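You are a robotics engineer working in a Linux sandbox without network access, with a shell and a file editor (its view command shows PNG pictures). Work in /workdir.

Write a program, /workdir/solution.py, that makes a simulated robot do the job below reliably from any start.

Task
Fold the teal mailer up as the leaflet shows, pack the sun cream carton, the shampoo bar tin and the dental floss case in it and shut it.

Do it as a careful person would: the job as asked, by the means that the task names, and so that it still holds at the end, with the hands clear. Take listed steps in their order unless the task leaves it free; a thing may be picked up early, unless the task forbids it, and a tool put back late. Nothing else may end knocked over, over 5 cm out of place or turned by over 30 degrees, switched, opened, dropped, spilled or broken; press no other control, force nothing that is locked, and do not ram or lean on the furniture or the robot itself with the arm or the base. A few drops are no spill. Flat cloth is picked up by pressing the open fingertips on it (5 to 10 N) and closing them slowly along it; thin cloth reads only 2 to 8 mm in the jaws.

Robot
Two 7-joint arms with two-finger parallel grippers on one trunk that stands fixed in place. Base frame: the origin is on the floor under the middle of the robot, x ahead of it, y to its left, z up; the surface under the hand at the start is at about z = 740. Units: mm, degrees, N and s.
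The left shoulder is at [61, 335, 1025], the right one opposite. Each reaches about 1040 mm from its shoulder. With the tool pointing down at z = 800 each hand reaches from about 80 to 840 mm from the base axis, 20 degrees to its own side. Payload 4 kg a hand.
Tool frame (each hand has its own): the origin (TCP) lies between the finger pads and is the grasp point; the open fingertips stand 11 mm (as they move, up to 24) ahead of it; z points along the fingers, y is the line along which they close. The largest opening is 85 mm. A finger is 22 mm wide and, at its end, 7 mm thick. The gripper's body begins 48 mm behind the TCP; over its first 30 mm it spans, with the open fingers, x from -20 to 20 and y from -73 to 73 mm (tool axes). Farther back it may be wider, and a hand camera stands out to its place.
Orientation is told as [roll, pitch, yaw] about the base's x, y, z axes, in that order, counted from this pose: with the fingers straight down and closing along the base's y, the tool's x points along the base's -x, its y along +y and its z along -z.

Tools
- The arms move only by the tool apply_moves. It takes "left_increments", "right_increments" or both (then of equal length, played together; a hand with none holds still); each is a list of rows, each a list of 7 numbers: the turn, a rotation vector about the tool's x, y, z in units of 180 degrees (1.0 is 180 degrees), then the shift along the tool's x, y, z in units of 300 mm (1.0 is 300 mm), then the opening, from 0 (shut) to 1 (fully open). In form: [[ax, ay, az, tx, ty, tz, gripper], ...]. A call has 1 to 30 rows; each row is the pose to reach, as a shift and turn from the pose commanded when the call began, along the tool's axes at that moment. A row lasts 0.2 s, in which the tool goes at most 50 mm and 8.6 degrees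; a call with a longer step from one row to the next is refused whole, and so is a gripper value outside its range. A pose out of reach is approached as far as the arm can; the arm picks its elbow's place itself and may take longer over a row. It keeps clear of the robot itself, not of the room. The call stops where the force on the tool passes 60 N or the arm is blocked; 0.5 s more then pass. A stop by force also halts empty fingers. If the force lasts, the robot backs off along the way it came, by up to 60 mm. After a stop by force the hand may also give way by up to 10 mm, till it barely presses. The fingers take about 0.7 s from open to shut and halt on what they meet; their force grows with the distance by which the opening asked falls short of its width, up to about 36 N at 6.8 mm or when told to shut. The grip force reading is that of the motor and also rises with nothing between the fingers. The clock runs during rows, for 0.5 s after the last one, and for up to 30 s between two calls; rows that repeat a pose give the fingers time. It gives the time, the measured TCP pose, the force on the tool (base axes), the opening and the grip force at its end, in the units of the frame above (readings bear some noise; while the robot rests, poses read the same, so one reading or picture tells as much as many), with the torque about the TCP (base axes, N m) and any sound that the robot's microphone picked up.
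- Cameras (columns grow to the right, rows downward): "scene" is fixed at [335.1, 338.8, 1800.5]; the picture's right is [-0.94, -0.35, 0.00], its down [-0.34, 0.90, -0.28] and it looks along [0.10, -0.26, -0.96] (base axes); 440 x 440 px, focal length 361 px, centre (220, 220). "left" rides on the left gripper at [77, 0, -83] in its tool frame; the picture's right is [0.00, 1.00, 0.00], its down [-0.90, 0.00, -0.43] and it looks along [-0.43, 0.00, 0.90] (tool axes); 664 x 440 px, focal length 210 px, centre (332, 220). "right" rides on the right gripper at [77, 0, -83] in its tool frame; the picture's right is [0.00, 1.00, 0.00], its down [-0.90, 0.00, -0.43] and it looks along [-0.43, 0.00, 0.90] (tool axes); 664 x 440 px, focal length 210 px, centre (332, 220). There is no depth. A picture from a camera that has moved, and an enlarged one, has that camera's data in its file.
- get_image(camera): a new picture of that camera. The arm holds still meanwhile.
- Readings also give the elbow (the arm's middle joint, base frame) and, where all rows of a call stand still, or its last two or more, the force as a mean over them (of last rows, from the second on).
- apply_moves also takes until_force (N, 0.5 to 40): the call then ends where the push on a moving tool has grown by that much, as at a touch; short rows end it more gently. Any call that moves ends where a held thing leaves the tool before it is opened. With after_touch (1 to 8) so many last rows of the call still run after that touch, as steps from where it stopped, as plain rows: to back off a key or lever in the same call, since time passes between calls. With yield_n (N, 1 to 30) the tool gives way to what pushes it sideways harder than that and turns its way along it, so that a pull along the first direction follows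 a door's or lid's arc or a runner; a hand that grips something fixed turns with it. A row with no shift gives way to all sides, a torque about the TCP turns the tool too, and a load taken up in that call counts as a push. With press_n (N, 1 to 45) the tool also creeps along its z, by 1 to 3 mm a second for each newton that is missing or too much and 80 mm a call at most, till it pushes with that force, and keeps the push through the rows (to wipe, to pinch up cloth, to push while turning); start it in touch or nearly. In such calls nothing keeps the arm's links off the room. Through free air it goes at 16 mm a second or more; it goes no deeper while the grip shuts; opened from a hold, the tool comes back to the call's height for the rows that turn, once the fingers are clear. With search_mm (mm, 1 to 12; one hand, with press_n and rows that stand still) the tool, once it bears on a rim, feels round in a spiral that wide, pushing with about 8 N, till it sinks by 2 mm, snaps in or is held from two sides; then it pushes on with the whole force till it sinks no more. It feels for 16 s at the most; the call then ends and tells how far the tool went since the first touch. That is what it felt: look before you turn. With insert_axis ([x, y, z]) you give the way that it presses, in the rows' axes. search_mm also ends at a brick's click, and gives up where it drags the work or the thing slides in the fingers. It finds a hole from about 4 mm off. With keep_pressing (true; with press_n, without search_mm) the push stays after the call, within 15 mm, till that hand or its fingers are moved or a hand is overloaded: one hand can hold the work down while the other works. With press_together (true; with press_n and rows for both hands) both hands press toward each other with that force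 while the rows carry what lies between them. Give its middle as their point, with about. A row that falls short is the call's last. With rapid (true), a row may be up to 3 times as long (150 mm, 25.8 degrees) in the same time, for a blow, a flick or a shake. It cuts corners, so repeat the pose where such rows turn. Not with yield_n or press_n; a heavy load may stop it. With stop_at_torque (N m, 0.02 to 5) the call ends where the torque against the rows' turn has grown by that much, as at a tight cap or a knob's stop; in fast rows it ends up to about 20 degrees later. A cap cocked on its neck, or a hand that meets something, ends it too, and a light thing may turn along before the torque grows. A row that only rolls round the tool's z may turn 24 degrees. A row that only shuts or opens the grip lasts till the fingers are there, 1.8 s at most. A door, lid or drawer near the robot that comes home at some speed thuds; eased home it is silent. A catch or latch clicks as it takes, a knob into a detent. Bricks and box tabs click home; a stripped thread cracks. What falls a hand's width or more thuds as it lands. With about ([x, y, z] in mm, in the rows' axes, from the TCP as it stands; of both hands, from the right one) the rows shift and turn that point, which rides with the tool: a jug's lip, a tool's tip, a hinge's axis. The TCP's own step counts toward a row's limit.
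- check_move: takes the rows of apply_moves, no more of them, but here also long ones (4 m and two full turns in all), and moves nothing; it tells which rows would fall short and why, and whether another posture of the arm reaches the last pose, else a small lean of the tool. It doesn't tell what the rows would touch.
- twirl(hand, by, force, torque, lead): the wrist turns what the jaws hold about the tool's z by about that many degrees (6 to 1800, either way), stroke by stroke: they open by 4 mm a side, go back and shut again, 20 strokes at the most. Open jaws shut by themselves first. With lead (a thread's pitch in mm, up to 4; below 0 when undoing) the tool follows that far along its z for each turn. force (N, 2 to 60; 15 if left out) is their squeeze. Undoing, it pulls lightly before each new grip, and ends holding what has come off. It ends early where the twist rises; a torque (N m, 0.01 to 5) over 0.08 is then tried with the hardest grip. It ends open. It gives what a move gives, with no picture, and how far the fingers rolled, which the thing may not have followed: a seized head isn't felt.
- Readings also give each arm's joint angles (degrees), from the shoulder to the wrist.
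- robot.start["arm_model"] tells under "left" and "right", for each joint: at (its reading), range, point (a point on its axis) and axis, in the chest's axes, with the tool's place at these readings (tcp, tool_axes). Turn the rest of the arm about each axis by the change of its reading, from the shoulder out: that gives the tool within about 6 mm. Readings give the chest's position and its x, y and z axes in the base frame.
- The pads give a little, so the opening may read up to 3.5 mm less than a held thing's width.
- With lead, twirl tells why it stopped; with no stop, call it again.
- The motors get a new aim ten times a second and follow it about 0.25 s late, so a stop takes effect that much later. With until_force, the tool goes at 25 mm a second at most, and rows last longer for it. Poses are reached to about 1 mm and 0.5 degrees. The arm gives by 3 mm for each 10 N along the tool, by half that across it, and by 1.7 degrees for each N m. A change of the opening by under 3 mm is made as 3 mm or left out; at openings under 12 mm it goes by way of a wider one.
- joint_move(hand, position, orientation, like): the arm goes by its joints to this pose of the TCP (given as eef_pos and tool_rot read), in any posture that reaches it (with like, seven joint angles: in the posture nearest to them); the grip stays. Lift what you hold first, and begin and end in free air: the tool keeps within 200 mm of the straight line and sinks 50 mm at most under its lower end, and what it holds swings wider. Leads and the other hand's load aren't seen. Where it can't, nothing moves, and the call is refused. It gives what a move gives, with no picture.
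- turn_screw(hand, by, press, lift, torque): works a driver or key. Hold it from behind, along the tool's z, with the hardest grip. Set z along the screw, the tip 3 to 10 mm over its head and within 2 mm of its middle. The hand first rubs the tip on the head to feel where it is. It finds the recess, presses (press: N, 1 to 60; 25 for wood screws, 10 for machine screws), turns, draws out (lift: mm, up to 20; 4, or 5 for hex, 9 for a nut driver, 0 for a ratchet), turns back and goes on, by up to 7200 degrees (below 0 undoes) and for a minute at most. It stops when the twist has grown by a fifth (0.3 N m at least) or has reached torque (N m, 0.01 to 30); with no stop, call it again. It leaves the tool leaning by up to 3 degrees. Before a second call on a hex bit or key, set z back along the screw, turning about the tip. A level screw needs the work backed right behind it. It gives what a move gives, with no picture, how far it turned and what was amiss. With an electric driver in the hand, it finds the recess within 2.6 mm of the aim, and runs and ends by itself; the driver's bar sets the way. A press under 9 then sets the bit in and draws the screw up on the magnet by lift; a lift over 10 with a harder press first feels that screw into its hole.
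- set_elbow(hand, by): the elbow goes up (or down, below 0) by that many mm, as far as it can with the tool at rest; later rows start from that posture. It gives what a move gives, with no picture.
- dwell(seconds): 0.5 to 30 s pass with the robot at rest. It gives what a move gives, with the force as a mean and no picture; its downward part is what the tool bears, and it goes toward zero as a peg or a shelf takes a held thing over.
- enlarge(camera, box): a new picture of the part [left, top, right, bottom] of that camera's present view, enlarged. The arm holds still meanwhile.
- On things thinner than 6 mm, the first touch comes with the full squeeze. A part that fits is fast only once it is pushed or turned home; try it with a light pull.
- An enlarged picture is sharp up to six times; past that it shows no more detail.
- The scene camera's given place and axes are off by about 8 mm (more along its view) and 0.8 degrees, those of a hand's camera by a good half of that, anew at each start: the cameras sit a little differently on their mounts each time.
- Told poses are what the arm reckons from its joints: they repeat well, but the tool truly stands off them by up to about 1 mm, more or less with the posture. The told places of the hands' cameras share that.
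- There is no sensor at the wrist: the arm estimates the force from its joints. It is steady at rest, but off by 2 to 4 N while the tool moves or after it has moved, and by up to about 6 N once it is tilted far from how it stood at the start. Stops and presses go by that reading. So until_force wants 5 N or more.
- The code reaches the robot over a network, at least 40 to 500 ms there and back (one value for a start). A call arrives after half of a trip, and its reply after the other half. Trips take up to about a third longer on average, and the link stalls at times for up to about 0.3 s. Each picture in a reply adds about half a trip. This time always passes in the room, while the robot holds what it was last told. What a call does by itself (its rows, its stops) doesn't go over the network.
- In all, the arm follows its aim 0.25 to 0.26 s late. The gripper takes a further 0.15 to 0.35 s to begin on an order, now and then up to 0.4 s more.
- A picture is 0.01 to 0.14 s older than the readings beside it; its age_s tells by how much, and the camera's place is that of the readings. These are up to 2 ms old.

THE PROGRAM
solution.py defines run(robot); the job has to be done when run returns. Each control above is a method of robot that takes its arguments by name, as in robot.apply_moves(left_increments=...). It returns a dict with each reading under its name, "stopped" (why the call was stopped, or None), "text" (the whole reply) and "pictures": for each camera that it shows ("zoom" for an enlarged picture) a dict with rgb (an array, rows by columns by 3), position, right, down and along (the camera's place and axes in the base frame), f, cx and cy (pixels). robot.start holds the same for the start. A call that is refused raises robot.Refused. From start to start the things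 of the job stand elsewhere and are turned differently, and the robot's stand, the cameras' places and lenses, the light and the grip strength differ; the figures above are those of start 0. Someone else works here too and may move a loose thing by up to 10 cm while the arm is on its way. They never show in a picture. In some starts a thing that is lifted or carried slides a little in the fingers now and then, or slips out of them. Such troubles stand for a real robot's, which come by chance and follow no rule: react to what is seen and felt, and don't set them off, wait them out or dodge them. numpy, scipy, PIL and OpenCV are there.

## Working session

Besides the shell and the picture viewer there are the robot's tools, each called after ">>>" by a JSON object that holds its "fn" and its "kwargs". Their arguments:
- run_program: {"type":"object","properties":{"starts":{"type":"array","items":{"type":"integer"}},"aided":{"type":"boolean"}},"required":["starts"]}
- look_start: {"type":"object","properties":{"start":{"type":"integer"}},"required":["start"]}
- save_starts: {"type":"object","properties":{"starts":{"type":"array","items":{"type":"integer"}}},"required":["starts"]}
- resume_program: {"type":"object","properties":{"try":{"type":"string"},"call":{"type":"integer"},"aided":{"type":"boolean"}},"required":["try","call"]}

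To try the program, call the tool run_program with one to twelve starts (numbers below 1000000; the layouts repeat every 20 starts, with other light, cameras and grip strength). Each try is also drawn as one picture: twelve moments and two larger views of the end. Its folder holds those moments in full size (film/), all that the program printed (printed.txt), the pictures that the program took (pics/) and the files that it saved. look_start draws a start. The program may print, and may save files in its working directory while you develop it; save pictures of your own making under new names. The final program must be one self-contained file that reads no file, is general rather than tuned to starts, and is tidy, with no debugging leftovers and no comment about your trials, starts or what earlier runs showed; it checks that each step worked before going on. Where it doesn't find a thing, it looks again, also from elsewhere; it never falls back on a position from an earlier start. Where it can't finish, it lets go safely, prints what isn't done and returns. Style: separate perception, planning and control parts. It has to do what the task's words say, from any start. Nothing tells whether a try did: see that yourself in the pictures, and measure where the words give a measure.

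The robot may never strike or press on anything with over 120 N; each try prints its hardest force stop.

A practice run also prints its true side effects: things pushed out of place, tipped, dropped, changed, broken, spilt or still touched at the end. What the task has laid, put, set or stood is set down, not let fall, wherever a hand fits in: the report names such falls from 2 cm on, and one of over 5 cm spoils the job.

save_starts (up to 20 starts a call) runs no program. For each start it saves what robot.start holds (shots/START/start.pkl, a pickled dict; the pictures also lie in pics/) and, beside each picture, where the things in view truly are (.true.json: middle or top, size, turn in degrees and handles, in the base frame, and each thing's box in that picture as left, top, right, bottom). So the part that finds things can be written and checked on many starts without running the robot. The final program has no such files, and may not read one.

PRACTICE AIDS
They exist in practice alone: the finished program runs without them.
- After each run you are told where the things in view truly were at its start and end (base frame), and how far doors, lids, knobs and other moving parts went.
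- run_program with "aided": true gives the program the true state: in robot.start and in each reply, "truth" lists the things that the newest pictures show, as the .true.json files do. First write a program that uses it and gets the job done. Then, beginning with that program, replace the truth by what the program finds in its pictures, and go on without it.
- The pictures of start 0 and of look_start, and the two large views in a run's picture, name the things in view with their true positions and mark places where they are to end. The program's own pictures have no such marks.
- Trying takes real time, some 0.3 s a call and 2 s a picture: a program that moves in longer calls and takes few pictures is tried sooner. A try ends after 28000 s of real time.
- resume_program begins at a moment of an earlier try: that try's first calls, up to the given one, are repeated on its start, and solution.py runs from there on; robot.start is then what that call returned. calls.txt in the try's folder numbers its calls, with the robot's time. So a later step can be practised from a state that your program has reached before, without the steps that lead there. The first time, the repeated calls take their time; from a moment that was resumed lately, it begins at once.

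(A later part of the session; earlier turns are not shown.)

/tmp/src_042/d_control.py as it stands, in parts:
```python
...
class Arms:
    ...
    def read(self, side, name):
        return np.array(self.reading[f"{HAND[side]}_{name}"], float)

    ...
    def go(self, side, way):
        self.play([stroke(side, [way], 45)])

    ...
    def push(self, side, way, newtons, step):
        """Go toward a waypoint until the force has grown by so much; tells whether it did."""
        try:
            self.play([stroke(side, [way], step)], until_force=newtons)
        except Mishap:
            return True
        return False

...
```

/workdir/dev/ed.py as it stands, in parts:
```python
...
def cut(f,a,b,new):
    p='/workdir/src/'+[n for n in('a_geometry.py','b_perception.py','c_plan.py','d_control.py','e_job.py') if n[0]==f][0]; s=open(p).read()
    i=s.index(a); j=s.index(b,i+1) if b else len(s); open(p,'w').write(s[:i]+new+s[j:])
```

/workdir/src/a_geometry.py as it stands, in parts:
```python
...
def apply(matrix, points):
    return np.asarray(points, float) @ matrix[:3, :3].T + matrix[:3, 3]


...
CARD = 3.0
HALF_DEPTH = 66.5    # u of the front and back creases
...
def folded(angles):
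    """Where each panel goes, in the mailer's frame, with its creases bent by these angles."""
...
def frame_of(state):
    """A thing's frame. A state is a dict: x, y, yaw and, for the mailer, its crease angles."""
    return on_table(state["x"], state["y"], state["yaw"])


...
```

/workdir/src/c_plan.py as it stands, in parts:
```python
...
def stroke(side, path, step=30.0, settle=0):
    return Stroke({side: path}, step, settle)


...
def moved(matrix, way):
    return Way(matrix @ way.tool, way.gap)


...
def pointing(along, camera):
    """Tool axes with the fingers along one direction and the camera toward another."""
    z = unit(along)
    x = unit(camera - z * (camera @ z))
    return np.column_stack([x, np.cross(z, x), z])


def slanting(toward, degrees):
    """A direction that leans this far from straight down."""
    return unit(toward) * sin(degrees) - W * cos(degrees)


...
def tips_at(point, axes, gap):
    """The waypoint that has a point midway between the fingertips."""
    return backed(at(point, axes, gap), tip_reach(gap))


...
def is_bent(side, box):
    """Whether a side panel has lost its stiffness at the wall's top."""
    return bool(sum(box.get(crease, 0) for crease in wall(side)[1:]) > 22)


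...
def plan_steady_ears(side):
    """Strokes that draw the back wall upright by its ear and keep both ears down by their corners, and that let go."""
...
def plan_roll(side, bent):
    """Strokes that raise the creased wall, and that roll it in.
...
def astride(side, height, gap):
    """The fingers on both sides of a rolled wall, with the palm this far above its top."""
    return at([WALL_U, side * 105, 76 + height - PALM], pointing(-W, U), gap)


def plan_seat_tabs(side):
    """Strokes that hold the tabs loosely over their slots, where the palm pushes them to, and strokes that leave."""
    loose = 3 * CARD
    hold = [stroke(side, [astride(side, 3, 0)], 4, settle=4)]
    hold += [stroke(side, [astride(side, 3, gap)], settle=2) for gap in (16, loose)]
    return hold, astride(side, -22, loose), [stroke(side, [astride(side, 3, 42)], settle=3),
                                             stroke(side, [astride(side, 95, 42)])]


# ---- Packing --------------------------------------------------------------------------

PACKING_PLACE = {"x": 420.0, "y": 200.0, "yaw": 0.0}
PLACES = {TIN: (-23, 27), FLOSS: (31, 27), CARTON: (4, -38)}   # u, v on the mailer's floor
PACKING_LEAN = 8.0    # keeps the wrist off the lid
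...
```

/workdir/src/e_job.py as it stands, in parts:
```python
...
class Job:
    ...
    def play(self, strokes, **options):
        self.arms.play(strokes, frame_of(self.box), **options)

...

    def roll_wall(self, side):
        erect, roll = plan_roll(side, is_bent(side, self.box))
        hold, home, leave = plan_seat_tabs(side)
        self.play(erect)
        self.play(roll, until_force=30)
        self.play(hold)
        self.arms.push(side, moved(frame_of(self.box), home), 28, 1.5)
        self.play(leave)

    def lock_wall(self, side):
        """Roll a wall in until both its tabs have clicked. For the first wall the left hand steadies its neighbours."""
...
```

```bash
cd /workdir/src; cat b_perception.py
```

```text
# ======================================================================================
# Perception: models are fitted to the outlines of coloured patches in the hands' pictures
# ======================================================================================

COARSE = 4   # pixels to a cell in the coarse search


class View:
    """A picture, white-balanced on the table, with the robot's own parts masked out."""

    def __init__(self, picture, side, robot_balls, mount_error):
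        self.side = side
        self.focal, self.centre = picture["f"], np.array([picture["cx"], picture["cy"]]) - 0.5
        axes = np.column_stack([picture["right"], picture["down"], picture["along"]])
        self.told = pose(Rotation.from_matrix(axes).as_matrix(), picture["position"])
        self.remount(mount_error)
        rgb = cv2.GaussianBlur(np.asarray(picture["rgb"], np.float32), (0, 0), 0.7)
        self.size = np.array(rgb.shape[1::-1])
        self.free = self._free_of(robot_balls)
        self.rgb = rgb / self._table_colour(rgb)
        mask, strength = teal(*np.moveaxis(self.rgb, 2, 0))
        self.teal, self.teal_strength = mask.astype(np.uint8), np.maximum(strength, 0)
        self.votes = cv2.resize((2.0 * self.teal - 1) * self.free, tuple(self.size // COARSE),
                                interpolation=cv2.INTER_AREA)

    def remount(self, error):
        """Correct the camera's told pose by a turn (3 angles) and a shift in its own axes."""
        self.camera = self.told @ pose(Rotation.from_rotvec(error[:3], degrees=True).as_matrix(), error[3:])
        self._to_camera = inverse(self.camera)

    def project(self, points):
        local = apply(self._to_camera, points)
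        return self.centre + self.focal * local[..., :2] / np.maximum(local[..., 2:], 10.0)

    def on_plane(self, pixels, z):
        """Where the rays of these pixels meet a level plane."""
        flat = (np.asarray(pixels, float) - self.centre) / self.focal
        rays = np.concatenate([flat, np.ones_like(flat[..., :1])], axis=-1) @ self.camera[:3, :3].T
        return self.camera[:3, 3] + rays * (z - self.camera[2, 3]) / np.minimum(rays[..., 2:], -0.05)

    def _free_of(self, balls):
        free = np.ones(self.size[::-1], np.uint8)
        directions = np.array([[cos(a) * cos(b), sin(a) * cos(b), sin(b)]
                               for a in range(0, 360, 45) for b in (-80, -40, 0, 40, 80)])
        for ball in balls:
            centre, radius = ball[:3], ball[3]
            if apply(self._to_camera, centre)[2] > radius:
                hull = cv2.convexHull(self.project(centre + radius * directions).astype(np.int32))
                cv2.fillConvexPoly(free, hull, 0)
        return cv2.erode(free, np.ones((7, 7), np.uint8))

    def _table_colour(self, rgb):
        pixels = rgb[self.free > 0][::5]
        top = pixels.max(axis=1)
        grey = pixels[(top - pixels.min(axis=1) < 0.33 * top) & (top > 0.4 * np.percentile(top, 95))]
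        return np.median(grey if len(grey) > 100 else pixels, axis=0)


def sample(image, pixels):
    """Bilinear samples at an (n, m, 2) array of pixels; zero outside the picture."""
    return cv2.remap(image.astype(np.float32), pixels.astype(np.float32), None, cv2.INTER_LINEAR)


def excess(a, b):
    return (a - b) / (a + b + 0.08)


def teal(r, g, b):
    """Which pixels are teal, and a measure of it that falls off evenly across their border."""
    return (excess(g, r) > 0.19) & (excess(b, r) > 0.15), g - r


def patches(mask, least):
    """The outer contours of a mask's patches that cover at least so many pixels."""
    contours, _ = cv2.findContours(mask.astype(np.uint8), cv2.RETR_EXTERNAL, cv2.CHAIN_APPROX_NONE)
    return [contour[:, 0] for contour in contours if cv2.contourArea(contour) >= least]


# ---- The mailer -----------------------------------------------------------------------

class Silhouette:
    """Both teal faces of every panel, with points along their borders."""

    def __init__(self, spacing=7.0):
        faces = [(index, np.array([(u, v, w) for u, v in panel.outline], float), normal)
                 for index, panel in enumerate(PANELS.values()) for w, normal in ((0, -W), (CARD, W))]
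        self.panel = np.array([index for index, _, _ in faces])
        self.normals = np.array([normal for _, _, normal in faces])
        longest = max(len(corners) for _, corners, _ in faces)
        self.corners = np.array([np.pad(c, ((0, longest - len(c)), (0, 0)), "edge") for _, c, _ in faces])
        border = []
        for face, (_, corners, normal) in enumerate(faces):
            for a, b in zip(corners, np.roll(corners, -1, axis=0)):
                outward = unit(np.cross(b - a, normal))
                outward *= np.sign(outward @ (a - corners.mean(axis=0)))
                count = max(1, round(np.linalg.norm(b - a) / spacing))
                border += [(face, a + (b - a) * (k + 0.5) / count, unit(b - a), outward) for k in range(count)]
        self.border_face, self.border, self.tangent, self.outward = map(np.array, zip(*border))

    def places(self, state):
        """Each face's place in the base frame."""
        return (frame_of(state) @ np.array(list(folded(state).values())))[self.panel]

    def border_points(self, places, chosen=slice(None), offset=0.0):
        places = places[self.border_face[chosen]]
        return np.einsum("nij,nj->ni", places[:, :3, :3], self.border[chosen] + offset) + places[:, :3, 3]

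    def draw(self, places, view, scale=1):
        """The mailer's mask in a view, and which faces look toward the camera."""
        corners = np.einsum("fij,fnj->fni", places[:, :3, :3], self.corners) + places[:, None, :3, 3]
        normals = np.einsum("fij,fj->fi", places[:, :3, :3], self.normals)
        facing = np.sum(normals * (view.camera[:3, 3] - corners[:, 0]), axis=1) > 0
        mask = np.zeros(view.size[::-1] // scale, np.uint8)
        for polygon in (((view.project(corners[facing]) + 0.5) / scale - 0.5) * 16).astype(np.int32):
            cv2.fillConvexPoly(mask, polygon, 1, shift=4)
        return mask, facing


MAILER = Silhouette()
Outline = namedtuple("Outline", "view chosen normals found expected")


def find_outline(state, view, reach):
    """Pair points of the model's silhouette with the teal border within `reach` pixels."""
    places = MAILER.places(state)
    drawn, facing = MAILER.draw(places, view)
    chosen = np.flatnonzero(facing[MAILER.border_face])
    pixels, ahead, beyond = (view.project(MAILER.border_points(places, chosen, offset))
                             for offset in (0.0, MAILER.tangent[chosen], MAILER.outward[chosen]))
    normals = (ahead - pixels)[:, ::-1] * [1, -1]
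    normals /= np.linalg.norm(normals, axis=1, keepdims=True) + 1e-9
    normals *= np.where(np.sum(normals * (beyond - pixels), axis=1) < 0, -1, 1)[:, None]

    def across(image, offsets):
        return sample(image, pixels[:, None] + offsets[..., None] * normals[:, None])

    clear = (across(drawn, np.array([2.0, 4.0, 6.0])).max(axis=1) < 0.3) \
        & (across(view.free, np.array([-5.0, 0.0, 5.0])).min(axis=1) > 0.9)
    offsets = np.arange(-reach, reach + 1.0)
    inside = across(view.teal, offsets) > 0.5
    steps = inside[:, :-1] & ~inside[:, 1:] & (across(view.free, offsets)[:, 1:] > 0.9)
    middles = offsets[:-1] + 0.5
    near = middles[np.argmin(np.where(steps, np.abs(middles), np.inf), axis=1)]
    fine = near[:, None] + np.arange(-3.0, 3.1, 0.5)
    fall = np.maximum(-np.diff(across(view.teal_strength, fine), axis=1), 0) ** 2 + 1e-12
    border = np.sum(fall * (fine[:, 1:] - 0.25), axis=1) / fall.sum(axis=1)
    good = clear & steps.any(axis=1)
    return Outline(view, chosen[good], normals[good], (pixels + border[:, None] * normals)[good], clear.sum())


def outline_errors(state, outlines):
    places = MAILER.places(state)
    return np.concatenate([np.sum(o.normals * (o.view.project(MAILER.border_points(places, o.chosen)) - o.found), axis=1)
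                           for o in outlines])


def robust_step(errors_at, values, prior, spread, scale):
    """One Gauss-Newton step that discounts errors beyond `scale` and keeps near a prior."""
    errors = errors_at(values)
    slopes = np.column_stack([(errors_at(values + 0.05 * e) - errors) / 0.05 for e in np.eye(len(values))])
    step = np.zeros(len(values))
    for _ in range(4):
        weights = 0.3 / (1 + ((errors + slopes @ step) / scale) ** 2) ** 2
        step = np.linalg.solve(slopes.T @ (slopes * weights[:, None]) + np.diag(spread ** -2.0),
                               (prior - values) / spread ** 2 - slopes.T @ (weights * errors))
    return values + step


def support(state, views):
    """The share of the silhouette that lies on the teal border."""
    outlines = [find_outline(state, view, 4) for view in views]
    close = np.sum(np.abs(outline_errors(state, outlines)) < 1.6)
    return close / (sum(o.expected for o in outlines) + 8)


def refine(state, spreads, views, reaches=(12, 8, 5, 4, 3)):
    """Fit the values named in `spreads` to the outlines, each within about its spread."""
    names = list(spreads)
    prior = values = np.array([state.get(name, 0.0) for name in names], float)
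    for reach in reaches:
        outlines = [find_outline({**state, **dict(zip(names, values))}, view, reach) for view in views]
        values = robust_step(lambda x: outline_errors({**state, **dict(zip(names, x))}, outlines),
                             values, prior, np.array(list(spreads.values()), float), reach / 2.5)
    return {**state, **dict(zip(names, values))}


def calibrate(state, views):
    """Fit the flat mailer's place together with both cameras' mounting errors."""
    def unpack(x):
        mounts = {LEFT: x[3:9], RIGHT: x[9:15]}
        for view in views:
            view.remount(mounts[view.side])
        return {**state, "x": x[0], "y": x[1], "yaw": x[2]}, mounts

    prior = values = np.array([state["x"], state["y"], state["yaw"]] + [0.0] * 12)
    spread = np.array([50, 50, 20] + [0.4, 0.4, 0.4, 4, 4, 4] * 2)
    for reach in (12, 8, 6, 4, 3, 3):
        outlines = [find_outline(unpack(values)[0], view, reach) for view in views]
        values = robust_step(lambda x: outline_errors(unpack(x)[0], outlines),
                             values, prior, spread, reach / 2.5)
    return unpack(values)


def overlap(state, views):
    """Teal cells that the model covers, less the others that it covers."""
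    places = MAILER.places(state)
    return sum(view.votes[MAILER.draw(places, view, COARSE)[0] > 0].sum() for view in views)


def slide_into_place(state, views, strides=(32, 16, 8)):
    """Shift and turn the model, in ever shorter strides, while its overlap grows."""
    best = overlap(state, views)
    for stride in strides:
        for _ in range(8):
            trials = [{**state, name: state[name] + sign * size}
                      for name, size in (("x", stride), ("y", stride), ("yaw", stride / 3)) for sign in (1, -1)]
            scores = [overlap(trial, views) for trial in trials]
            if max(scores) <= best:
                break
            best, state = max(scores), trials[int(np.argmax(scores))]
    return state


def swing_into_place(state, creases, views):
    """Give these creases the angles that overlap best, if they are clearly others.

    The first is tried against all the rest together, since one bend can make up for another; then each alone.
    """
    def sweep(trials):
        best = max(({**state, **trial} for trial in trials), key=lambda trial: overlap(trial, views))
        return best if overlap(best, views) > overlap(state, views) + 10 else state

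    if len(creases) > 1:
        first, *rest = creases
        state = sweep({first: a, **dict.fromkeys(rest, b)} for a in range(0, 91, 15) for b in range(0, 91, 15))
    for name in creases:
        state = sweep({name: angle} for angle in range(-30, 121, 10))
    return state


def fit_mailer(state, views, doubtful=()):
    """The mailer's state and its support, starting from a guess; `doubtful` creases may be far off."""
    spreads = {"x": 30, "y": 30, "yaw": 10}
    spreads.update({name: 3 for name in PANELS if state.get(name)})
    spreads.update({name: 8 for name in doubtful})
    rough = state
    for _ in range(2 if doubtful else 1):
        rough = swing_into_place(slide_into_place(rough, views), doubtful, views)
    fits = [refine(start, spreads, views) for start in (state, rough)]
    supports = [support(fit, views) for fit in fits]
    best = int(supports[1] > supports[0] + 0.01)
    return fits[best], supports[best]


def find_mailer(state, views, doubtful=()):
    """Like fit_mailer, but from any place: starts at each view's largest teal patch."""
    starts = []
    for view in views:
        found = patches(view.teal & view.free, 1500)
        if found:
            middle = view.on_plane(max(found, key=cv2.contourArea), TABLE + 20).mean(axis=0)
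            starts += [{**state, "x": middle[0] - 60 * cos(yaw), "y": middle[1] - 60 * sin(yaw), "yaw": float(yaw)}
                       for yaw in range(-150, 181, 30)]
    if not starts:
        return state, 0.0
    starts.sort(key=lambda start: -overlap(start, views))
    rough = max((slide_into_place(start, views) for start in starts[:4]), key=lambda s: overlap(s, views))
    return fit_mailer(rough, views, doubtful)


def ear_angles(state, views):
    """The angles of those ears whose brown cut edge shows as a line across the teal."""
    hues = [excess(view.rgb[..., 1], view.rgb[..., 0]) for view in views]

    def contrast(name, angle):
        corners = np.array([(u, v, CARD / 2) for u, v in PANELS[name].outline[1:4]])
        edge = apply(frame_of(state) @ folded({**state, name: angle})[name], chain(corners, 10)[2:])
        total = 0.0
        for view, hue in zip(views, hues):
            pixels = view.project(edge)
            lines = pixels[:, None] + np.outer([-4, 0, 4], unit((pixels[-1] - pixels[0])[::-1] * [1, -1]))
            before, on, after = sample(hue, lines).T
            total += np.mean((np.minimum(before, after) - on) * (sample(view.free, lines).min(axis=1) > 0.9))
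        return total

    showing = [ear for side in HAND for ear in ears(side) if state.get(ear) and state.get(wall(side)[0], 0) < 60]
    best = {ear: max((contrast(ear, angle), angle) for angle in range(40, 125, 2)) for ear in showing}
    return {ear: angle for ear, (score, angle) in best.items() if score > 0.12}


def find_table_edge(views, y):
    """The x of the table's front edge near this y: where the grey top ends in something darker."""
    xs, found = np.arange(420.0, 150.0, -1.0), []
    lines = np.stack(np.broadcast_arrays(xs, y + np.arange(-400.0, 401.0, 10.0)[:, None], TABLE), axis=-1)
    for view in views:
        pixels = view.project(lines)
        for rgb, free in zip(sample(view.rgb, pixels), sample(view.free, pixels)):
            light = rgb.min(axis=1)
            grey = (light > 0.85 * rgb.max(axis=1)) & (light > 0.45)
            for i in np.flatnonzero(grey[12:-12] & (light[18:-6] < 0.6 * light[12:-12])) + 12:
                if grey[i - 12:i].all() and free[i - 12:i + 12].min() > 0.9 and rgb[i + 9, 1] < 0.7 * light[i]:
                    fall = np.maximum(-np.diff(light[i - 2:i + 12]), 0) ** 2
                    found.append(fall @ (xs[i - 2:i + 11] - 0.5) / fall.sum())
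                    break
    found = np.array(found)
    agreeing = max((found[np.abs(found - x) < 4] for x in found), key=len, default=[])
    return float(np.median(agreeing)) if len(agreeing) >= 20 else None


# ---- The things to pack ---------------------------------------------------------------

BOARD = 6.0   # height of the board's floor


def purple(r, g, b):
    return excess(b, g)


def orange(r, g, b):
    return excess(r, g) * (g > b)


def white(r, g, b):
    """Whiteness; the green band across the floss case, unlike larger teal patches, counts as white."""
    green = (excess(g, r) > 0.08).astype(np.uint8)
    _, labels, stats, _ = cv2.connectedComponentsWithStats(green)
    band = (green > 0) & (stats[labels, cv2.CC_STAT_AREA] < 1200)
    light = np.minimum(np.minimum(r, g), b)
    return np.where(band, cv2.dilate(light, np.ones((11, 11))), light)


# size: length, width, height; levels: thresholds on its colour; contrast: how far that stands out
Item = namedtuple("Item", "name size round colour levels contrast")
TIN = Item("shampoo bar tin", (53, 53, 19), True, purple, (0.08, 0.13, 0.18, 0.23), 0.12)
FLOSS = Item("dental floss case", (50, 44, 17), False, white, tuple(0.35 * 1.13 ** np.arange(14)), 0.14)
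CARTON = Item("sun cream carton", (105, 36, 21), False, orange, (0.09, 0.12, 0.145, 0.17, 0.195, 0.22), 0.05)

# centre: x, y; heading: of its long side; size: as it lies; floor: height of what it lies on
Sighting = namedtuple("Sighting", "centre heading size floor misfit")


def floor_height(colours):
    """The height of what a thing lies on, told by the colours around it."""
    r, g, b = colours.T
    if np.mean(teal(r, g, b)[0]) > 0.5:
        return CARD
    return BOARD if np.mean(excess(r, b) > 0.12) > 0.5 else 0.0


def sight_item(item, view):
    """All patches that have the item's colour and the size of one of its faces, best first."""
    strength = item.colour(*np.moveaxis(view.rgb, 2, 0))
    length, width, height = item.size
    ways_to_lie = ((length, width, height, 0.0), (length, height, width, 0.15), (width, height, length, 0.25))
    sightings = []
    for level in item.levels:
        mask = cv2.morphologyEx((strength > level).astype(np.uint8) & view.free, cv2.MORPH_OPEN, np.ones((3, 3)))
        for contour in patches(mask, 120):
            hull = cv2.convexHull(contour)[:, 0]
            if cv2.contourArea(hull) > 30000:
                continue
            inside = cv2.fillConvexPoly(np.zeros_like(mask), hull, 1)
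            ring = cv2.dilate(inside, np.ones((11, 11))) > cv2.dilate(inside, np.ones((5, 5)))
            if np.median(strength[inside > 0]) - np.median(strength[ring]) < item.contrast:
                continue
            floor = floor_height(view.rgb[ring])
            for *size, oddness in ways_to_lie:
                outline = view.on_plane(hull, TABLE + floor + size[2])[:, :2].astype(np.float32)
                centre, (a, b), angle = cv2.minAreaRect(outline)
                fill = cv2.contourArea(outline) / (a * b) / (np.pi / 4 if item.round and not oddness else 1)
                misfit = abs(np.log(max(a, b) / size[0])) + abs(np.log(min(a, b) / size[1])) + 2 * abs(1 - fill) + oddness
                sightings.append(Sighting(np.array(centre), angle + 90 * (b > a), tuple(size), floor, misfit))
    return sorted((s for s in sightings if s.misfit < 0.65), key=lambda s: s.misfit)


def outline_points(seen):
    """Points on a thing's top."""
    length, width, height = seen.size
    grid = [(a * length, b * width, seen.floor + height) for a in np.linspace(-0.45, 0.45, 9) for b in (-0.45, 0, 0.45)]
    return apply(on_table(*seen.centre, seen.heading), grid)


def covers_card(seen, view):
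    """Whether something hides the teal card at this place; unlike its colour, that shows through glare."""
    points = outline_points(seen._replace(size=(0.7 * seen.size[0], 0.7 * seen.size[1], seen.size[2])))
    return sample(view.teal, view.project(points)[None]).mean() < 0.45


class Eyes:
    """Takes pictures with the hands' cameras and keeps their calibration."""

    def __init__(self, arms):
        self.arms = arms
        self.mounts = {side: np.zeros(6) for side in HAND}

    def view(self, side):
        balls = []
        for arm in HAND:
            tool = self.arms.tool(arm)
            joints = [SHOULDER[arm], self.arms.read(arm, "elbow"), apply(tool, -WRIST * W)]
            balls += [gripper_balls(tool, self.arms.width(arm)), chain([(*p, 58) for p in joints], 8)]
        return View(self.arms.picture(side), side, np.vstack(balls), self.mounts[side])
```

```bash
cd /workdir/dev; cat rs.py | head -50; cat lg | head -60; ls ../runs | tail -45 | tr '\n' ' '
```

```text
import sys,glob,re
# roll statistics: per stroke (outer, top, inner) angles and hand v relative to the true box
for pat in sys.argv[1:]:
  for d in sorted(glob.glob('/workdir/runs/%s*'%pat)):
    L=open(d+'/log.txt').read().split('\n'); st={}; pos=[0,0]; err=[0,0]; out={}; cur=None; clicks={}
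    for l in L:
        if l.startswith('== lock the'): cur=l.split()[3][0]; out[cur]=[]; clicks[cur]=0; continue
        if l.startswith('==') or l.startswith('!!'): cur=None
        if ' LOOK ' in l or 'EARS' in l: continue
        for k,v in re.findall(r'\b([lr][OWI])=(-?\d+)',l): st[k]=int(v)
        m=re.search(r' \[(-?\d+) (-?\d+) (-?\d+) (\d+)\]',l)
        if m: pos=[int(m.group(1)),int(m.group(2))]
        if cur: clicks[cur]+=l.count('click')
        m=re.match(r'\d+ roll_wall ([LR])\[(-?\d+) (-?\d+) (-?\d+)\]',l)
        if cur and m and m.group(1).lower()==cur: out[cur].append((abs(int(m.group(3))-pos[1]),int(m.group(4)),st.get(cur+'O',0),st.get(cur+'W',0),st.get(cur+'I',0)))
    print(d.split('/')[-1][:3]+d.split('start')[1].rjust(3),*[s+' '+' '.join('%d:%d/%d'%(o[0],o[3],o[4]) for o in out[s][2:5])+' >%d/%d/%d c%d |'%(*out[s][9][2:],clicks[s]) if len(out[s])>9 else s+' '+' '.join('%d:%d/%d'%(o[0],o[3],o[4]) for o in out[s][2:5])+' --' for s in out])
#!/bin/bash
# lg RUN [regex]
for d in /workdir/runs/$1*; do echo "## $(basename $d)"; grep -E "${2:-LOOK|SEE|== end|!!|stopped}" $d/log.txt | cut -c1-${W:-160}; done
042_start15 042_start16 042_start17 042_start18 042_start9 043_start16 043_start20 043_start21 043_start22 043_start23 043_start24 043_start25 043_start27 043_start28 043_start29 044_start25 045_start25 046_start25 047_start30 047_start31 047_start32 047_start33 047_start34 047_start35 047_start36 047_start37 047_start38 047_start39 048_start38 049_start38 050_start38 051_start38 052_start38 053_start38 054_start38 055_start38 056_start38 057_start38 058_start38 059_start38 060_start38 061_start38 062_start16 062_start25 062_start38 
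```

```bash
cd /workdir/dev; grep -n "def plan_steady_ears" -A14 ../runs/047_start38/solution.py; grep -n "def plan_roll" -A32 ../runs/047_start38/solution.py;  grep -n "def lock_wall" -A32 ../runs/047_start38/solution.py; cat mk.py; cat inj3.py
```

```text
893:def plan_steady_ears(side):
894-    """Strokes that draw the back wall upright by its ear and press both ears down, and that let go."""
895-    def on_ear(back, height, v=107):
896-        u, _, w = apply(folded({"back": back})["back"], [HALF_DEPTH + 67.4, 0, 33.5])
897-        return tips_at([u - 38, side * v, w + height], pointing(-W, -side * V), 76)
898-
899-    press = [(66, 0), (72, -1.5), (78, -2), (83, -2), (87, -2)]
900-    return ([stroke(side, [on_ear(66, 90), on_ear(66, 8)], 45),
901-             stroke(side, [on_ear(*key) for key in press], 5, settle=2)],
902-            [stroke(side, [on_ear(87, -2, 103)], 2), stroke(side, [on_ear(87, 90, 103)])])
903-
904-
905-def plan_roll(side, bent):
906-    """One finger raises the creased wall and keeps it upright while the other rolls the inner wall in and down."""
907-    def path(*points):
905:def plan_roll(side, bent):
906-    """One finger raises the creased wall and keeps it upright while the other rolls the inner wall in and down."""
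907-    def path(*points):
908-        return [wall_finger(side, *point) for point in points]
909-
910-    gap, low = 60 * bent, wall_finger(side, 100, 7, 90, 10)
911-    take = [] if bent else path((88, 120, 55, 20), (74, 112, 60, 55))
912-    return [stroke(side, path((290, 170 + gap, 30, gap), (280, 70 + gap, 25, gap)) + [under_wall(side, 30, bent, gap)], 45),
913-            stroke(side, raising(side, bent, gap), 15),
914-            stroke(side, take, 10),
915-            stroke(side, path((62, 95, 66, 64), (57, 79, 70, 61)), 10),
916-            stroke(side, path((58, 64, 75, 56), (63, 52, 80, 49)), 6),
917-            stroke(side, path((74.5, 36, 85, 38), (74.5, 10, 85, 38)), 6),
918-            stroke(side, path((86, 8.5, 87, 25)), 5, settle=2),
919-            stroke(side, [opened(low, 0)], 4, settle=4),
920-            stroke(side, [opened(low, 42)], settle=3),
921-            stroke(side, path((84, 100, 90, 42)))]
922-
923-
924-def on_wall_top(side, u, height):
925-    """The shut fingers this far above a rolled wall, which they press until its tabs are home."""
926-    return tips_at([u, side * 104, 76 + height], pointing(-W, U), 0)
927-
928-
929-# ---- Packing --------------------------------------------------------------------------
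930-
931-PACKING_PLACE = {"x": 420.0, "y": 200.0, "yaw": 0.0}
932-PLACES = {TIN: (-23, 27), FLOSS: (31, 27), CARTON: (4, -38)}   # u, v on the mailer's floor
933-PACKING_LEAN = 8.0    # keeps the wrist off the lid
934-CARRY_HEIGHT = 32.0   # clears the other things
935-OVER_WALL = 92.0
936-
937-
1436:    def lock_wall(self, side):
1437-        clicks = self.arms.clicks
1438-        if self.box[wall(side)[0]] < 80:
1439-            self.roll_wall(side)
1440-        for u in (WALL_U, -38, 30):
1441-            self.play([stroke(side, [on_wall_top(side, u, 24)], settle=1), stroke(side, [on_wall_top(side, u, 4)])])
1442-            self.arms.push(side, moved(frame_of(self.box), on_wall_top(side, u, -18)), 19, 1.0)
1443-            self.play([stroke(side, [on_wall_top(side, u, 45)])])
1444-            if self.arms.clicks - clicks >= 2:
1445-                break
1446-        box = self.look({**dict.fromkeys(wall(side), 90), "back": 88})
1447-        return all(box[crease] > 75 for crease in wall(side))
1448-
1449-    def fold_tuck(self):
1450-        self.look()
1451-        self.hold(LEFT)
1452-        take, fold = plan_tuck(RIGHT)
1453-        self.play(take)
1454-        if not self.arms.grip(RIGHT, CARD):
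1455-            raise Mishap("the fingers missed the tuck flap")
1456-        self.arms.loaded.discard(RIGHT)
1457-        self.play(fold)
1458-        return self.look({"tuck": 57})["tuck"] > 40
1459-
1460-    def fold_wing(self, side):
1461-        self.hold(-side)
1462-        self.play(plan_wing(side))
1463-        return self.look({flap("wing", side): 88})[flap("wing", side)] > 75
1464-
1465-    def shut(self):
1466-        if self.box["lid"] < 0:
1467-            self.carry(RIGHT, 450, 140, 90)
1468-            self.release()
import sys,glob,pickle,ast,time
# mk.py [final] [stop=NAME] [from=RUN:NAME] [norec] [extra.py]
src=''.join(open(f).read() for f in sorted(glob.glob('/workdir/src/[a-e]_*.py')))
if 'final' not in sys.argv:
    src+=open('/workdir/dev/tail.py').read()
    for a in sys.argv[1:]:
        if a.startswith('stop='): src+='STOP=%r\n'%a[5:]
        if a=='norec': src+='REC=False\n'
        if a.endswith('.py'): src+=open('/workdir/dev/'+a).read()
        if a.startswith('from='):
            r,n=a[5:].split(':'); d=glob.glob('/workdir/runs/%s*'%r)[0]; S=pickle.load(open(d+'/states.pkl','rb')); k=[k for k in S if n in k][0]
            src+='RESUME=%r\n'%((k,)+S[k],); print('resume',d.split('/')[-1],S[k][0])
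ast.parse(src); open('/workdir/solution.py','w').write(src); print(time.strftime('%T'),src.count('\n'),'lines')
_att0=Job.attempt
def _att1(self,name,step,creases):
    if name.startswith('lock the right') and not hasattr(self,'_done'):
        self._done=1; self.holder=None; self.arms.loaded.clear()
        for s in HAND: self.arms.aim[s]=Way(self.arms.tool(s),85.0)
        self.box.update({'right outer wall':51,'right wall top':45,'right inner wall':60,'back':73}); self.look({k:self.box[k] for k in creases})
    return _att0(self,name,step,creases)
Job.attempt=_att1
Job.TRIES=1
```

```bash
cd /workdir/dev; cat > rs2.py <<'E'
import sys,glob,re
for pat in sys.argv[1:]:
  for d in sorted(glob.glob('/workdir/runs/%s*'%pat)):
    L=open(d+'/log.txt').read().split('\n'); cur=False; out=[]; pin=None; box='0 0 0 0'; ang={}
    for l in L:
        if l.startswith('== lock the right'): cur=True; continue
        if l.startswith('==') or l.startswith('!!'): cur=False
        if 'LOOK' in l: continue
        m=re.search(r' \[(-?\d+ -?\d+ -?\d+ \d+)\]',l)
        if m: box=m.group(1)
        for k,v in re.findall(r'\b([BF]|r[OWI])=(-?\d+)',l): ang[k]=v
        if not cur: continue
        m=re.match(r'\d+ (lock_wall|roll_wall) L\[(.*?)\] F\[(.*?)\]',l)
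        if m and not any(o.startswith('R') for o in out): out.append('L[%s]F[%s]'%(m.group(2),m.group(3)))
        if re.match(r'\d+ roll_wall R',l) and sum(o.startswith('R') for o in out)<5: out.append('R(%s)%s/%s'%(box,ang.get('B'),ang.get('F')))
    print(d.split('/')[-1][:3]+d.split('start')[1].rjust(3),*out[:2],*out[3:])
E
python3 rs2.py 043 047 062; cat tail.py
```

```text
043 16 L[26 106 84]F[-1 0 -1] L[-1 107 71]F[-3 -1 5] R(-1 0 0 0)88/90 R(-2 2 0 1)88/90 R(-1 3 0 0)88/90 R(-1 3 0 0)88/90
043 20 L[27 109 84]F[2 1 1] L[2 109 71]F[2 0 5] R(-1 -1 0 0)88/90 R(-1 -1 0 1)88/90 R(-1 -1 0 0)88/90 R(-1 -1 0 0)88/90
043 21 L[27 107 84]F[0 0 -1] L[1 106 71]F[1 0 5] R(1 0 0 0)88/90 R(1 1 0 1)88/90 R(1 2 0 0)88/90 R(1 2 0 0)88/90
043 22 L[28 108 84]F[0 0 1] L[3 108 71]F[2 0 5] R(1 1 0 0)87/89 R(1 1 0 0)87/89 R(1 1 -1 0)87/89 R(1 1 -1 0)87/89
043 23 L[26 106 85]F[-1 1 1] L[1 106 72]F[2 2 4] R(2 0 0 0)87/90 R(2 2 0 0)87/90 R(2 3 0 0)87/90 R(2 3 0 0)87/90
043 24 L[26 106 84]F[1 1 0] L[1 106 71]F[3 -1 3] R(-1 3 1 0)87/90 R(-1 4 0 0)87/90 R(-1 4 1 0)87/90 R(-1 4 1 0)87/90
043 25 L[26 106 83]F[1 0 -2] L[0 107 71]F[1 0 5] R(0 -2 0 0)90/90 R(1 -1 0 1)90/90 R(1 -1 0 0)90/90 R(1 -1 0 0)90/90
043 27 L[26 107 84]F[2 2 3] L[1 108 71]F[2 0 6] R(0 0 -1 0)88/90 R(0 1 -1 1)88/90 R(0 1 -1 0)88/90 R(0 1 -1 0)88/90
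043 28 L[27 108 85]F[1 0 -1] L[1 108 72]F[1 0 4] R(2 0 -1 0)86/90 R(2 1 -1 1)86/90 R(3 1 0 0)86/90 R(3 1 0 0)86/90
043 29 L[26 107 84]F[0 1 0] L[0 107 71]F[2 1 6] R(0 0 0 0)87/90 R(0 0 0 1)87/90 R(-1 1 -1 0)87/90 R(-1 1 -1 0)87/90
047 30 L[26 107 84]F[2 -4 -1] L[1 107 71]F[2 -2 5] R(0 -3 0 0)89/90 R(0 -2 0 1)89/90 R(0 -1 1 0)89/90 R(0 -1 1 0)89/90
047 31 L[25 106 83]F[1 -1 2] L[0 107 71]F[5 -2 7] R(-2 2 0 0)88/90 R(-2 2 0 0)88/90 R(-2 3 0 0)88/90 R(-2 3 0 0)88/90
047 32 L[26 106 85]F[-1 0 1] L[0 106 71]F[-1 0 3] R(1 0 0 0)87/90 R(1 1 -1 1)87/90 R(1 2 -1 0)87/90 R(1 2 -1 0)87/90
047 33 L[27 106 84]F[-1 0 0] L[1 106 71]F[0 -1 5] R(-1 0 0 0)88/90 R(-1 0 0 1)88/90 R(0 0 0 0)88/90 R(0 0 0 0)88/90
047 34 L[26 106 85]F[-1 0 -1] L[0 106 71]F[-2 -1 5] R(0 0 0 0)88/89 R(1 1 0 1)88/89 R(1 4 0 0)88/89 R(1 3 0 0)88/89
047 35 L[27 107 84]F[0 -1 2] L[1 106 71]F[0 0 8] R(-1 -1 0 0)88/90 R(-1 0 0 1)88/90 R(-1 0 0 0)88/90 R(-1 0 0 0)88/90
047 36 L[27 106 85]F[2 1 0] L[0 106 71]F[0 2 4] R(1 1 -1 0)88/90 R(1 2 -1 0)88/90 R(2 3 0 0)88/90 R(2 3 0 0)88/90
047 37 L[26 107 83]F[0 0 0] L[1 107 71]F[1 0 5] R(1 -1 0 0)88/89 R(1 -1 0 1)88/89 R(1 0 0 0)88/89 R(1 0 0 0)88/89
047 38 L[26 107 84]F[-1 1 1] L[-1 108 70]F[-3 1 5] R(0 0 0 0)89/90 R(-1 1 0 1)89/90 R(-1 1 0 0)89/90 R(-1 1 0 0)89/90
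047 39 L[25 106 84]F[-1 0 1] L[0 107 71]F[1 0 5] R(-1 2 0 0)87/90 R(-1 2 0 1)87/90 R(-1 2 0 0)87/90 R(-1 2 0 0)87/90
062 16 L[30 107 87]F[0 0 0] L[2 109 70]F[0 1 4] R(1 -2 0 0)86/89 R(2 0 0 1)86/89 R(1 2 0 0)86/89 R(1 2 0 0)86/89
062 25 L[28 108 87]F[0 1 2] L[0 108 70]F[-1 1 2] R(-2 0 1 0)87/85 R(-1 6 0 0)87/85 R(-1 7 0 0)87/85 R(-1 6 0 0)87/85
062 38 L[29 106 87]F[-1 0 1] L[0 106 70]F[0 0 3] R(1 -1 0 0)86/90 R(9 95 -5 1)73/82 R(29 174 -9 0)68/82 R(36 196 -9 0)68/82


# ---------------- dev tail
import pickle, sys, time
SH={'teal mailer back wall':'back','teal mailer front wall':'front','teal mailer lid':'lid','teal mailer tuck flap':'tuck'}
for _s in ('left','right'):
    for _n in ('back ear','front ear','outer wall','wall top','inner wall'): SH['teal mailer %s %s'%(_s,_n)]=_s+' '+_n
    SH['teal mailer %s lid wing'%_s]=_s+' wing'
def short(n): return n[0].upper() if ' ' not in n else n[0]+{'back ear':'BE','front ear':'FE','outer wall':'O','wall top':'W','inner wall':'I','wing':'G'}[n.split(' ',1)[1]]
def P(*a):
    with open('log.txt','a') as f: print(*a,file=f)
def I(v): return '['+' '.join('%d'%round(x) for x in v)+']'
class Spy:
    def __init__(s,r): s.r=r; s.start=r.start; s.Refused=r.Refused; s.T={}; s.n=0; s.note(r.start)
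    def note(s,r):
        for t in r.get('truth') or []: s.T[t['name']]=t
    def __getattr__(s,n):
        def f(**k):
            r=getattr(s.r,n)(**k); s.n+=1; s.note(r); return r
        return f
    def state(s):
        m=s.T.get('teal mailer')
        if not m: return None
        return dict(x=m['centre'][0],y=m['centre'][1],yaw=wrap(m['yaw']+90),tilt=m['tilt'],**{SH[n]:t['now'] for n,t in s.T.items() if n in SH})
RESUME=None
def run(robot):
    spy=Spy(robot); job=Job(spy); arms=job.arms; last={}; rec=[]; cur=[]; states={}
    def caller():
        f=sys._getframe(2); names=[]
        while f:
            n=f.f_code.co_name
            if isinstance(f.f_locals.get('self'),Job) and n not in('play','run','attempt','<lambda>'): names.append(n)
            f=f.f_back
        return names[0] if names else ''
    send=arms._send
    def _send(rows,**o):
        st=send(rows,**o); F=inverse(frame_of(job.box)) if job.box else np.eye(4); out=[]
        for s in rows[0]:
            e=np.linalg.norm(difference(rows[-1][s].tool,arms.tool(s))[0]); q=arms.read(s,'joint angles')
            out.append('%s%s F%s w%.0f%s%s'%(HAND[s][0].upper(),I(apply(F@arms.tool(s),tip_reach(min(85,arms.width(s)))*W)),I(F[:3,:3]@arms.read(s,'wrist_force')),arms.width(s),' e%.0f'%e if e>4 else '',' q'+I(q) if (np.array([175,126,175,145,175,117,175])-np.abs(q)).min()<3 or arms.twisted(s) else ''))
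        t=spy.state()
        if t and job.box:
            t['pos']=I([*apply(F,[t['x'],t['y'],TABLE])[:2],wrap(t['yaw']-job.box['yaw']),t['tilt']])
            for k,v in t.items():
                if k in PANELS and abs(v-last.get(k,0))>=2: out.append('%s=%.0f'%(short(k),v)); last[k]=v
            if caller() in('roll_wall','lock_wall'): out.append('bf'+'/'.join('%.1f'%t.get(k,0) if any(SH.get(x['name'])==k for x in arms.reading.get('truth') or []) else '?' for k in('back','front')))
            if caller() in('roll_wall','lock_wall'): out+=['z%.1f w%.1f'%(arms.tool(s)[2,3]-740,arms.width(s)) for s in rows[0] if arms.tool(s)[2,3]<835]
            if t['pos']!=last.get('pos'): out.append(t['pos']); last['pos']=t['pos']
        if RIGHT in arms.loaded and arms.width(RIGHT)>10:
            for n,t in spy.T.items():
                if any(k in n for k in('tin','floss','carton')):
                    o=apply(inverse(arms.tool(RIGHT)),t['centre'])
                    if np.linalg.norm(o)<60: out.append('inhand%s t%s'%(I(o),t.get('tilt')))
        P('%d %s'%(spy.n,caller()),*out,arms.reading.get('heard') or '',(st or '')[:75]); return st
    arms._send=_send
    view=job.eyes.view
    def _view(s):
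        pic=arms.picture; got=[]
        arms.picture=lambda s:(got.append(pic(s)),got[0])[1]
        v=view(s); arms.picture=pic
        cur.append(dict(side=s,pic=dict(got[0]),free=np.packbits(v.free),mount=job.eyes.mounts[s],truth=dict(spy.T),n=spy.n)); return v
    job.eyes.view=_view
    def spied(fn):
        def f(state,views,doubtful=(),*a,**k):
            t0=time.process_time(); b,sh=fn(state,views,doubtful,*a,**k); t=spy.state()
            if sys._getframe(1).f_code.co_name=='find_mailer': return b,sh
            rec.append(dict(tag=caller(),guess=dict(state),doubtful=list(doubtful),views=cur[-len(views):],truth=t,holder=job.holder,fit=dict(b),aim=[arms.aim[s].tool for s in HAND]))
            if t and 'x' in b:
                F=inverse(frame_of(t)); e=apply(F,[b['x'],b['y'],TABLE])
                P('%d LOOK %s %d: s%.2f err[%.1f %.1f %.1f]'%(spy.n,fn.__name__[:4],len(views),sh,e[0],e[1],wrap(b['yaw']-t['yaw'])),*['%s=%.0f/%.0f'%(short(k),b.get(k,0),t[k]) for k in PANELS if k in t and (k in doubtful or abs(b.get(k,0)-t[k])>5)],'%.1fs'%(time.process_time()-t0))
            else: P('%d LOOK %s %d: s%.2f'%(spy.n,fn.__name__[:4],len(views),sh),I([b.get(k,0) for k in('x','y','yaw')]),*['%s=%.0f'%(short(k),b.get(k,0)) for k in doubtful])
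            return b,sh
        return f
    g=globals(); keep={k:g[k] for k in('fit_mailer','find_mailer')}
    for k in keep: g[k]=spied(keep[k])
    keep['ear_angles']=ea=g['ear_angles']
    def _ea(b,v):
        r=ea(b,v); t=spy.state() or {}
        if r: P('   EARS',*['%s=%.0f/%.0f'%(short(k),a,t.get(k,0)) for k,a in r.items()])
        return r
    g['ear_angles']=_ea
    sight=job.sight_items
    def _sight(*a,**k):
        r=sight(*a,**k); rec.append(dict(tag='items',views=cur[-1:]))
        P('%d SEE'%spy.n,*['%s m%.2f %s h%.0f f%d'%(i.name[:5],job.items[i].misfit,I(job.items[i].centre-(spy.T[i.name]['centre'][:2] if i.name in spy.T else 0)),job.items[i].heading,job.items[i].floor) for i in r]); return r
    job.sight_items=_sight
    att=job.attempt
    def _att(name,*a):
        if STOP and name.startswith(STOP): raise SystemExit
        states[name]=(spy.n,pickle.dumps(dict(job={k:v for k,v in vars(job).items() if k in('box','holder','table_edge')},mounts=job.eyes.mounts,aim={s:tuple(w) for s,w in arms.aim.items()},loaded=arms.loaded),0))
        pickle.dump(states,open('states.pkl','wb'))
        P('==',name,'call',spy.n,'t=%.0f'%arms.reading['t'],'edge',job.table_edge and round(job.table_edge)); return att(name,*a)
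    job.attempt=_att
    if RESUME:
        name,spy.n,d=RESUME; d=pickle.loads(d); vars(job).update(d['job']); job.eyes.mounts=d['mounts']; arms.aim={s:Way(*w) for s,w in d['aim'].items()}; arms.loaded=d['loaded']
        all_=job.steps(); job.steps=lambda:all_[[n[0] for n in all_].index(name):]
    pr=print
    g['print']=lambda *a,**k:(pr(*a,**k) if k else (pr(*a),P('!!',*a)))
    try: job.run()
    except SystemExit: pass
    finally:
        g.update(keep); del g['print']
        P('== end t=%.0f'%arms.reading['t'],spy.state() and ' '.join('%s=%.0f'%(short(k),v) for k,v in spy.state().items() if k in PANELS),*[n[:5]+I(apply(inverse(frame_of(spy.state())),t['centre'])) for n,t in spy.T.items() if spy.state() and any(k in n for k in('tin','floss','carton'))])
        if REC: pickle.dump(rec,open('rec.pkl','wb'))
STOP=None; REC=True
```

```bash
cd /workdir/dev; W=220 ./lg 062_start25 "roll_wall|lock_wall|== |!!" | tail -42;  W=220 ./lg 062_start16 "roll_wall|lock_wall|== |!!" | tail -34 | grep -E "click|stop|e[0-9]"
```

```text
## 062_start25
== find the mailer call 0 t=0 edge None
== fold up the front wall call 14 t=32 edge 262
== fold up the back wall call 39 t=83 edge 262
== fold in the left ears call 58 t=128 edge 262
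== fold in the right ears call 70 t=155 edge 262
== crease the right wall call 92 t=196 edge 262
== lock the right wall call 100 t=216 edge 262
108 lock_wall L[28 108 87] F[0 1 2] w50 bf64.9/89.3 [-2 0 1 1]  
109 lock_wall L[0 108 70] F[-1 1 2] w50 B=87 bf86.9/89.6 z91.1 w49.6  
112 roll_wall R[-9 -217 58] F[-1 -3 3] w0 bf87.0/85.1 z67.9 w0.0  
113 roll_wall R[-8 -114 126] F[0 -3 2] w0 rBE=89 rI=3 rW=4 rO=87 bf?/?  
114 roll_wall R[-9 -97 99] F[-1 -4 4] w55 lBE=91 lFE=91 rI=13 rW=29 rO=90 bf?/? [-1 6 0 0]  
115 roll_wall R[-9 -86 50] F[0 -1 6] w50 rI=28 rW=94 bf?/85.0 z70.3 w49.6 [-1 7 0 0]  
116 roll_wall R[-10 -93 9] F[0 1 4] w38 rI=64 rW=98 bf?/85.9 z31.0 w38.0 [-1 6 0 0]  
117 roll_wall R[-9 -98 9] F[1 -2 0] w25 lBE=84 lFE=86 rI=96 rW=76 bf?/86.3 z32.4 w24.8 [0 2 0 0]  stopped in row 3 (right hand): the held thing left the tool; the commanded 
118 roll_wall R[-7 -105 9] F[1 0 5] w9 rI=110 rW=70 bf?/85.7 z33.0 w9.2 [1 1 1 0]  
119 roll_wall R[-8 -105 9] F[1 -1 2] w16 rI=103 rW=77 bf?/85.8 z33.0 w16.0 [0 0 1 0]  
120 roll_wall R[-7 -105 9] F[1 -1 1] w9 bf?/85.6 z33.0 w9.2 [1 1 1 0]  
121 roll_wall R[-7 -104 7] F[1 -2 1] w9 e25 rI=100 rW=80 bf?/86.9 z31.3 w9.2 click, click stopped in row 13 (right hand): the force on the tool changed by as much as
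122 roll_wall R[-9 -105 9] F[1 0 2] w42 F=88 bf?/87.5 z31.4 w42.4 [0 1 0 0]  
123 roll_wall R[-9 -106 101] F[0 0 1] w42 bf?/?  
124 lock_wall L[0 104 70] F[1 1 -1] w50 bf?/? z91.2 w49.6  
125 lock_wall L[0 104 161] F[1 0 -1] w50 bf?/87.6  
== crease the left wall call 129 t=272 edge 262
== lock the left wall call 142 t=299 edge 262
143 roll_wall L[-8 218 57] F[0 3 -2] w0 lO=37 lW=1 bf88.2/90.4 z66.8 w0.0 [-1 -1 0 0]  
144 roll_wall L[-7 114 125] F[-1 4 -1] w0 lBE=89 lO=86 lW=4 lI=4 lFE=89 bf?/90.3  
145 roll_wall L[-7 98 99] F[-1 3 0] w55 lO=90 lW=32 lI=13 bf?/90.3 [0 -1 0 0]  
146 roll_wall L[-7 87 48] F[1 -1 1] w49 lW=99 lI=20 bf88.2/90.3 z68.6 w49.2 [-1 0 0 0]  
147 roll_wall L[-8 93 8] F[-1 -2 0] w38 lI=58 bf88.2/90.3 z30.3 w38.4  
148 roll_wall L[-7 98 9] F[-2 -2 2] w26 lW=88 lI=78 bf?/90.2 z32.7 w26.0  
149 roll_wall L[-7 105 8] F[1 1 2] w9 lW=70 lI=110 bf?/90.2 z31.9 w9.2 [-1 -1 0 0]  
150 roll_wall L[-7 105 7] F[0 1 0] w16 lW=79 lI=101 bf?/90.2 z30.8 w16.0  
151 roll_wall L[-7 105 7] F[0 2 -1] w9 bf?/90.2 z30.9 w9.2 [-1 0 0 0] click, click 
152 roll_wall L[-7 105 4] F[0 0 -1] w9 e23 lW=81 bf?/90.2 z28.5 w9.2 [-1 -1 0 0]  stopped in row 11 (left hand): the force on the tool changed by as much as 
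153 roll_wall L[-8 106 9] F[0 -1 -2] w42 lI=98 bf?/90.2 z31.1 w42.0 [0 0 0 0]  
154 roll_wall L[-8 105 100] F[-1 0 0] w42 bf?/90.2 [-1 0 0 0]  
== end t=333 rG=1 lBE=90 lO=90 lW=81 B=89 lI=98 rBE=90 lFE=90 lG=1 F=90 T=-0 L=-21 rI=99 rW=81 rO=90 rFE=90 sun c[-18 -449 16] shamp[61 -431 15] denta[147 -445 14]
120 roll_wall R[-6 -106 4] F[-2 1 2] w9 e22 q[34 75 -64 56 -117 -78 96] rI=91 rW=90 bf?/90.4 z27.9 w9.2 [1 -1 0 0] click, click stopped in row 16 (right hand): the force on the tool changed by as much as
152 roll_wall L[-7 105 3] F[-2 3 2] w9 e22 lW=91 lI=90 bf?/90.3 z27.7 w9.2 [0 0 0 0] click, click stopped in row 12 (left hand): the force on the tool changed by as much as 
```

```bash
cd /workdir/dev; cat ed.py; cat > /tmp/e.py <<'E'
from ed import *
cut('c','def plan_steady_ears','def plan_roll','''def plan_steady_ears(side):
    """Strokes that draw the back wall upright by its ear and keep both ears down, and that let go."""
    def on_ear(back, height, v=107):
        u, _, w = apply(folded({"back": back})["back"], [HALF_DEPTH + 67.4, 0, 33.5])
        return tips_at([u - 38, side * v, w + height], pointing(slanting(-U, 0.4), -side * V), 76)

    press = [(66, 0), (72, -1.5), (78, -1.8), (83, -1.8), (87, -1.8)]
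    return ([stroke(side, [on_ear(66, 90), on_ear(66, 8)], 45),
             stroke(side, [on_ear(*key) for key in press], 5, settle=2)],
            [stroke(side, [on_ear(87, -1.8, 103)], 2), stroke(side, [on_ear(87, 90, 103)])])


''')
cut('c','def plan_seat_tabs','# ---- Packing','''def plan_seat_tabs(side):
    """Strokes that bring the tabs over their slots, each with the goal of the palm's push after it.

    The first push has the fingers loosely round the wall, to guide the tabs in; the second one has them open.
    """
    def opening(gap):
        return stroke(side, [astride(side, 3, gap)], settle=2)

    pinch = stroke(side, [astride(side, 3, 0)], 4, settle=4)
    return [([pinch, opening(16), opening(3 * CARD)], astride(side, -22, 3 * CARD)), ([opening(42)], astride(side, -22, 42))]


''')
cut('e','    def roll_wall','    def lock_wall','''    def roll_wall(self, side):
        erect, roll = plan_roll(side, is_bent(side, self.box))
        self.play(erect)
        self.play(roll, until_force=30)
        for strokes, home in plan_seat_tabs(side):
            self.play(strokes)
            self.arms.push(side, moved(frame_of(self.box), home), 28, 1.5)
        self.play([stroke(side, [astride(side, 95, 42)])])

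''')
E
PYTHONPATH=. python3 /tmp/e.py; python3 mk.py stop=slide
```

```text
def sub(f,a,b,count=1):
    p='/workdir/src/'+[n for n in('a_geometry.py','b_perception.py','c_plan.py','d_control.py','e_job.py') if n[0]==f][0]; s=open(p).read()
    assert a in s,('missing',a[:60]); assert count==0 or s.count(a)==count,('count',s.count(a),a[:60]); open(p,'w').write(s.replace(a,b))
def cut(f,a,b,new):
    p='/workdir/src/'+[n for n in('a_geometry.py','b_perception.py','c_plan.py','d_control.py','e_job.py') if n[0]==f][0]; s=open(p).read()
    i=s.index(a); j=s.index(b,i+1) if b else len(s); open(p,'w').write(s[:i]+new+s[j:])
10:07:44 1703 lines
```

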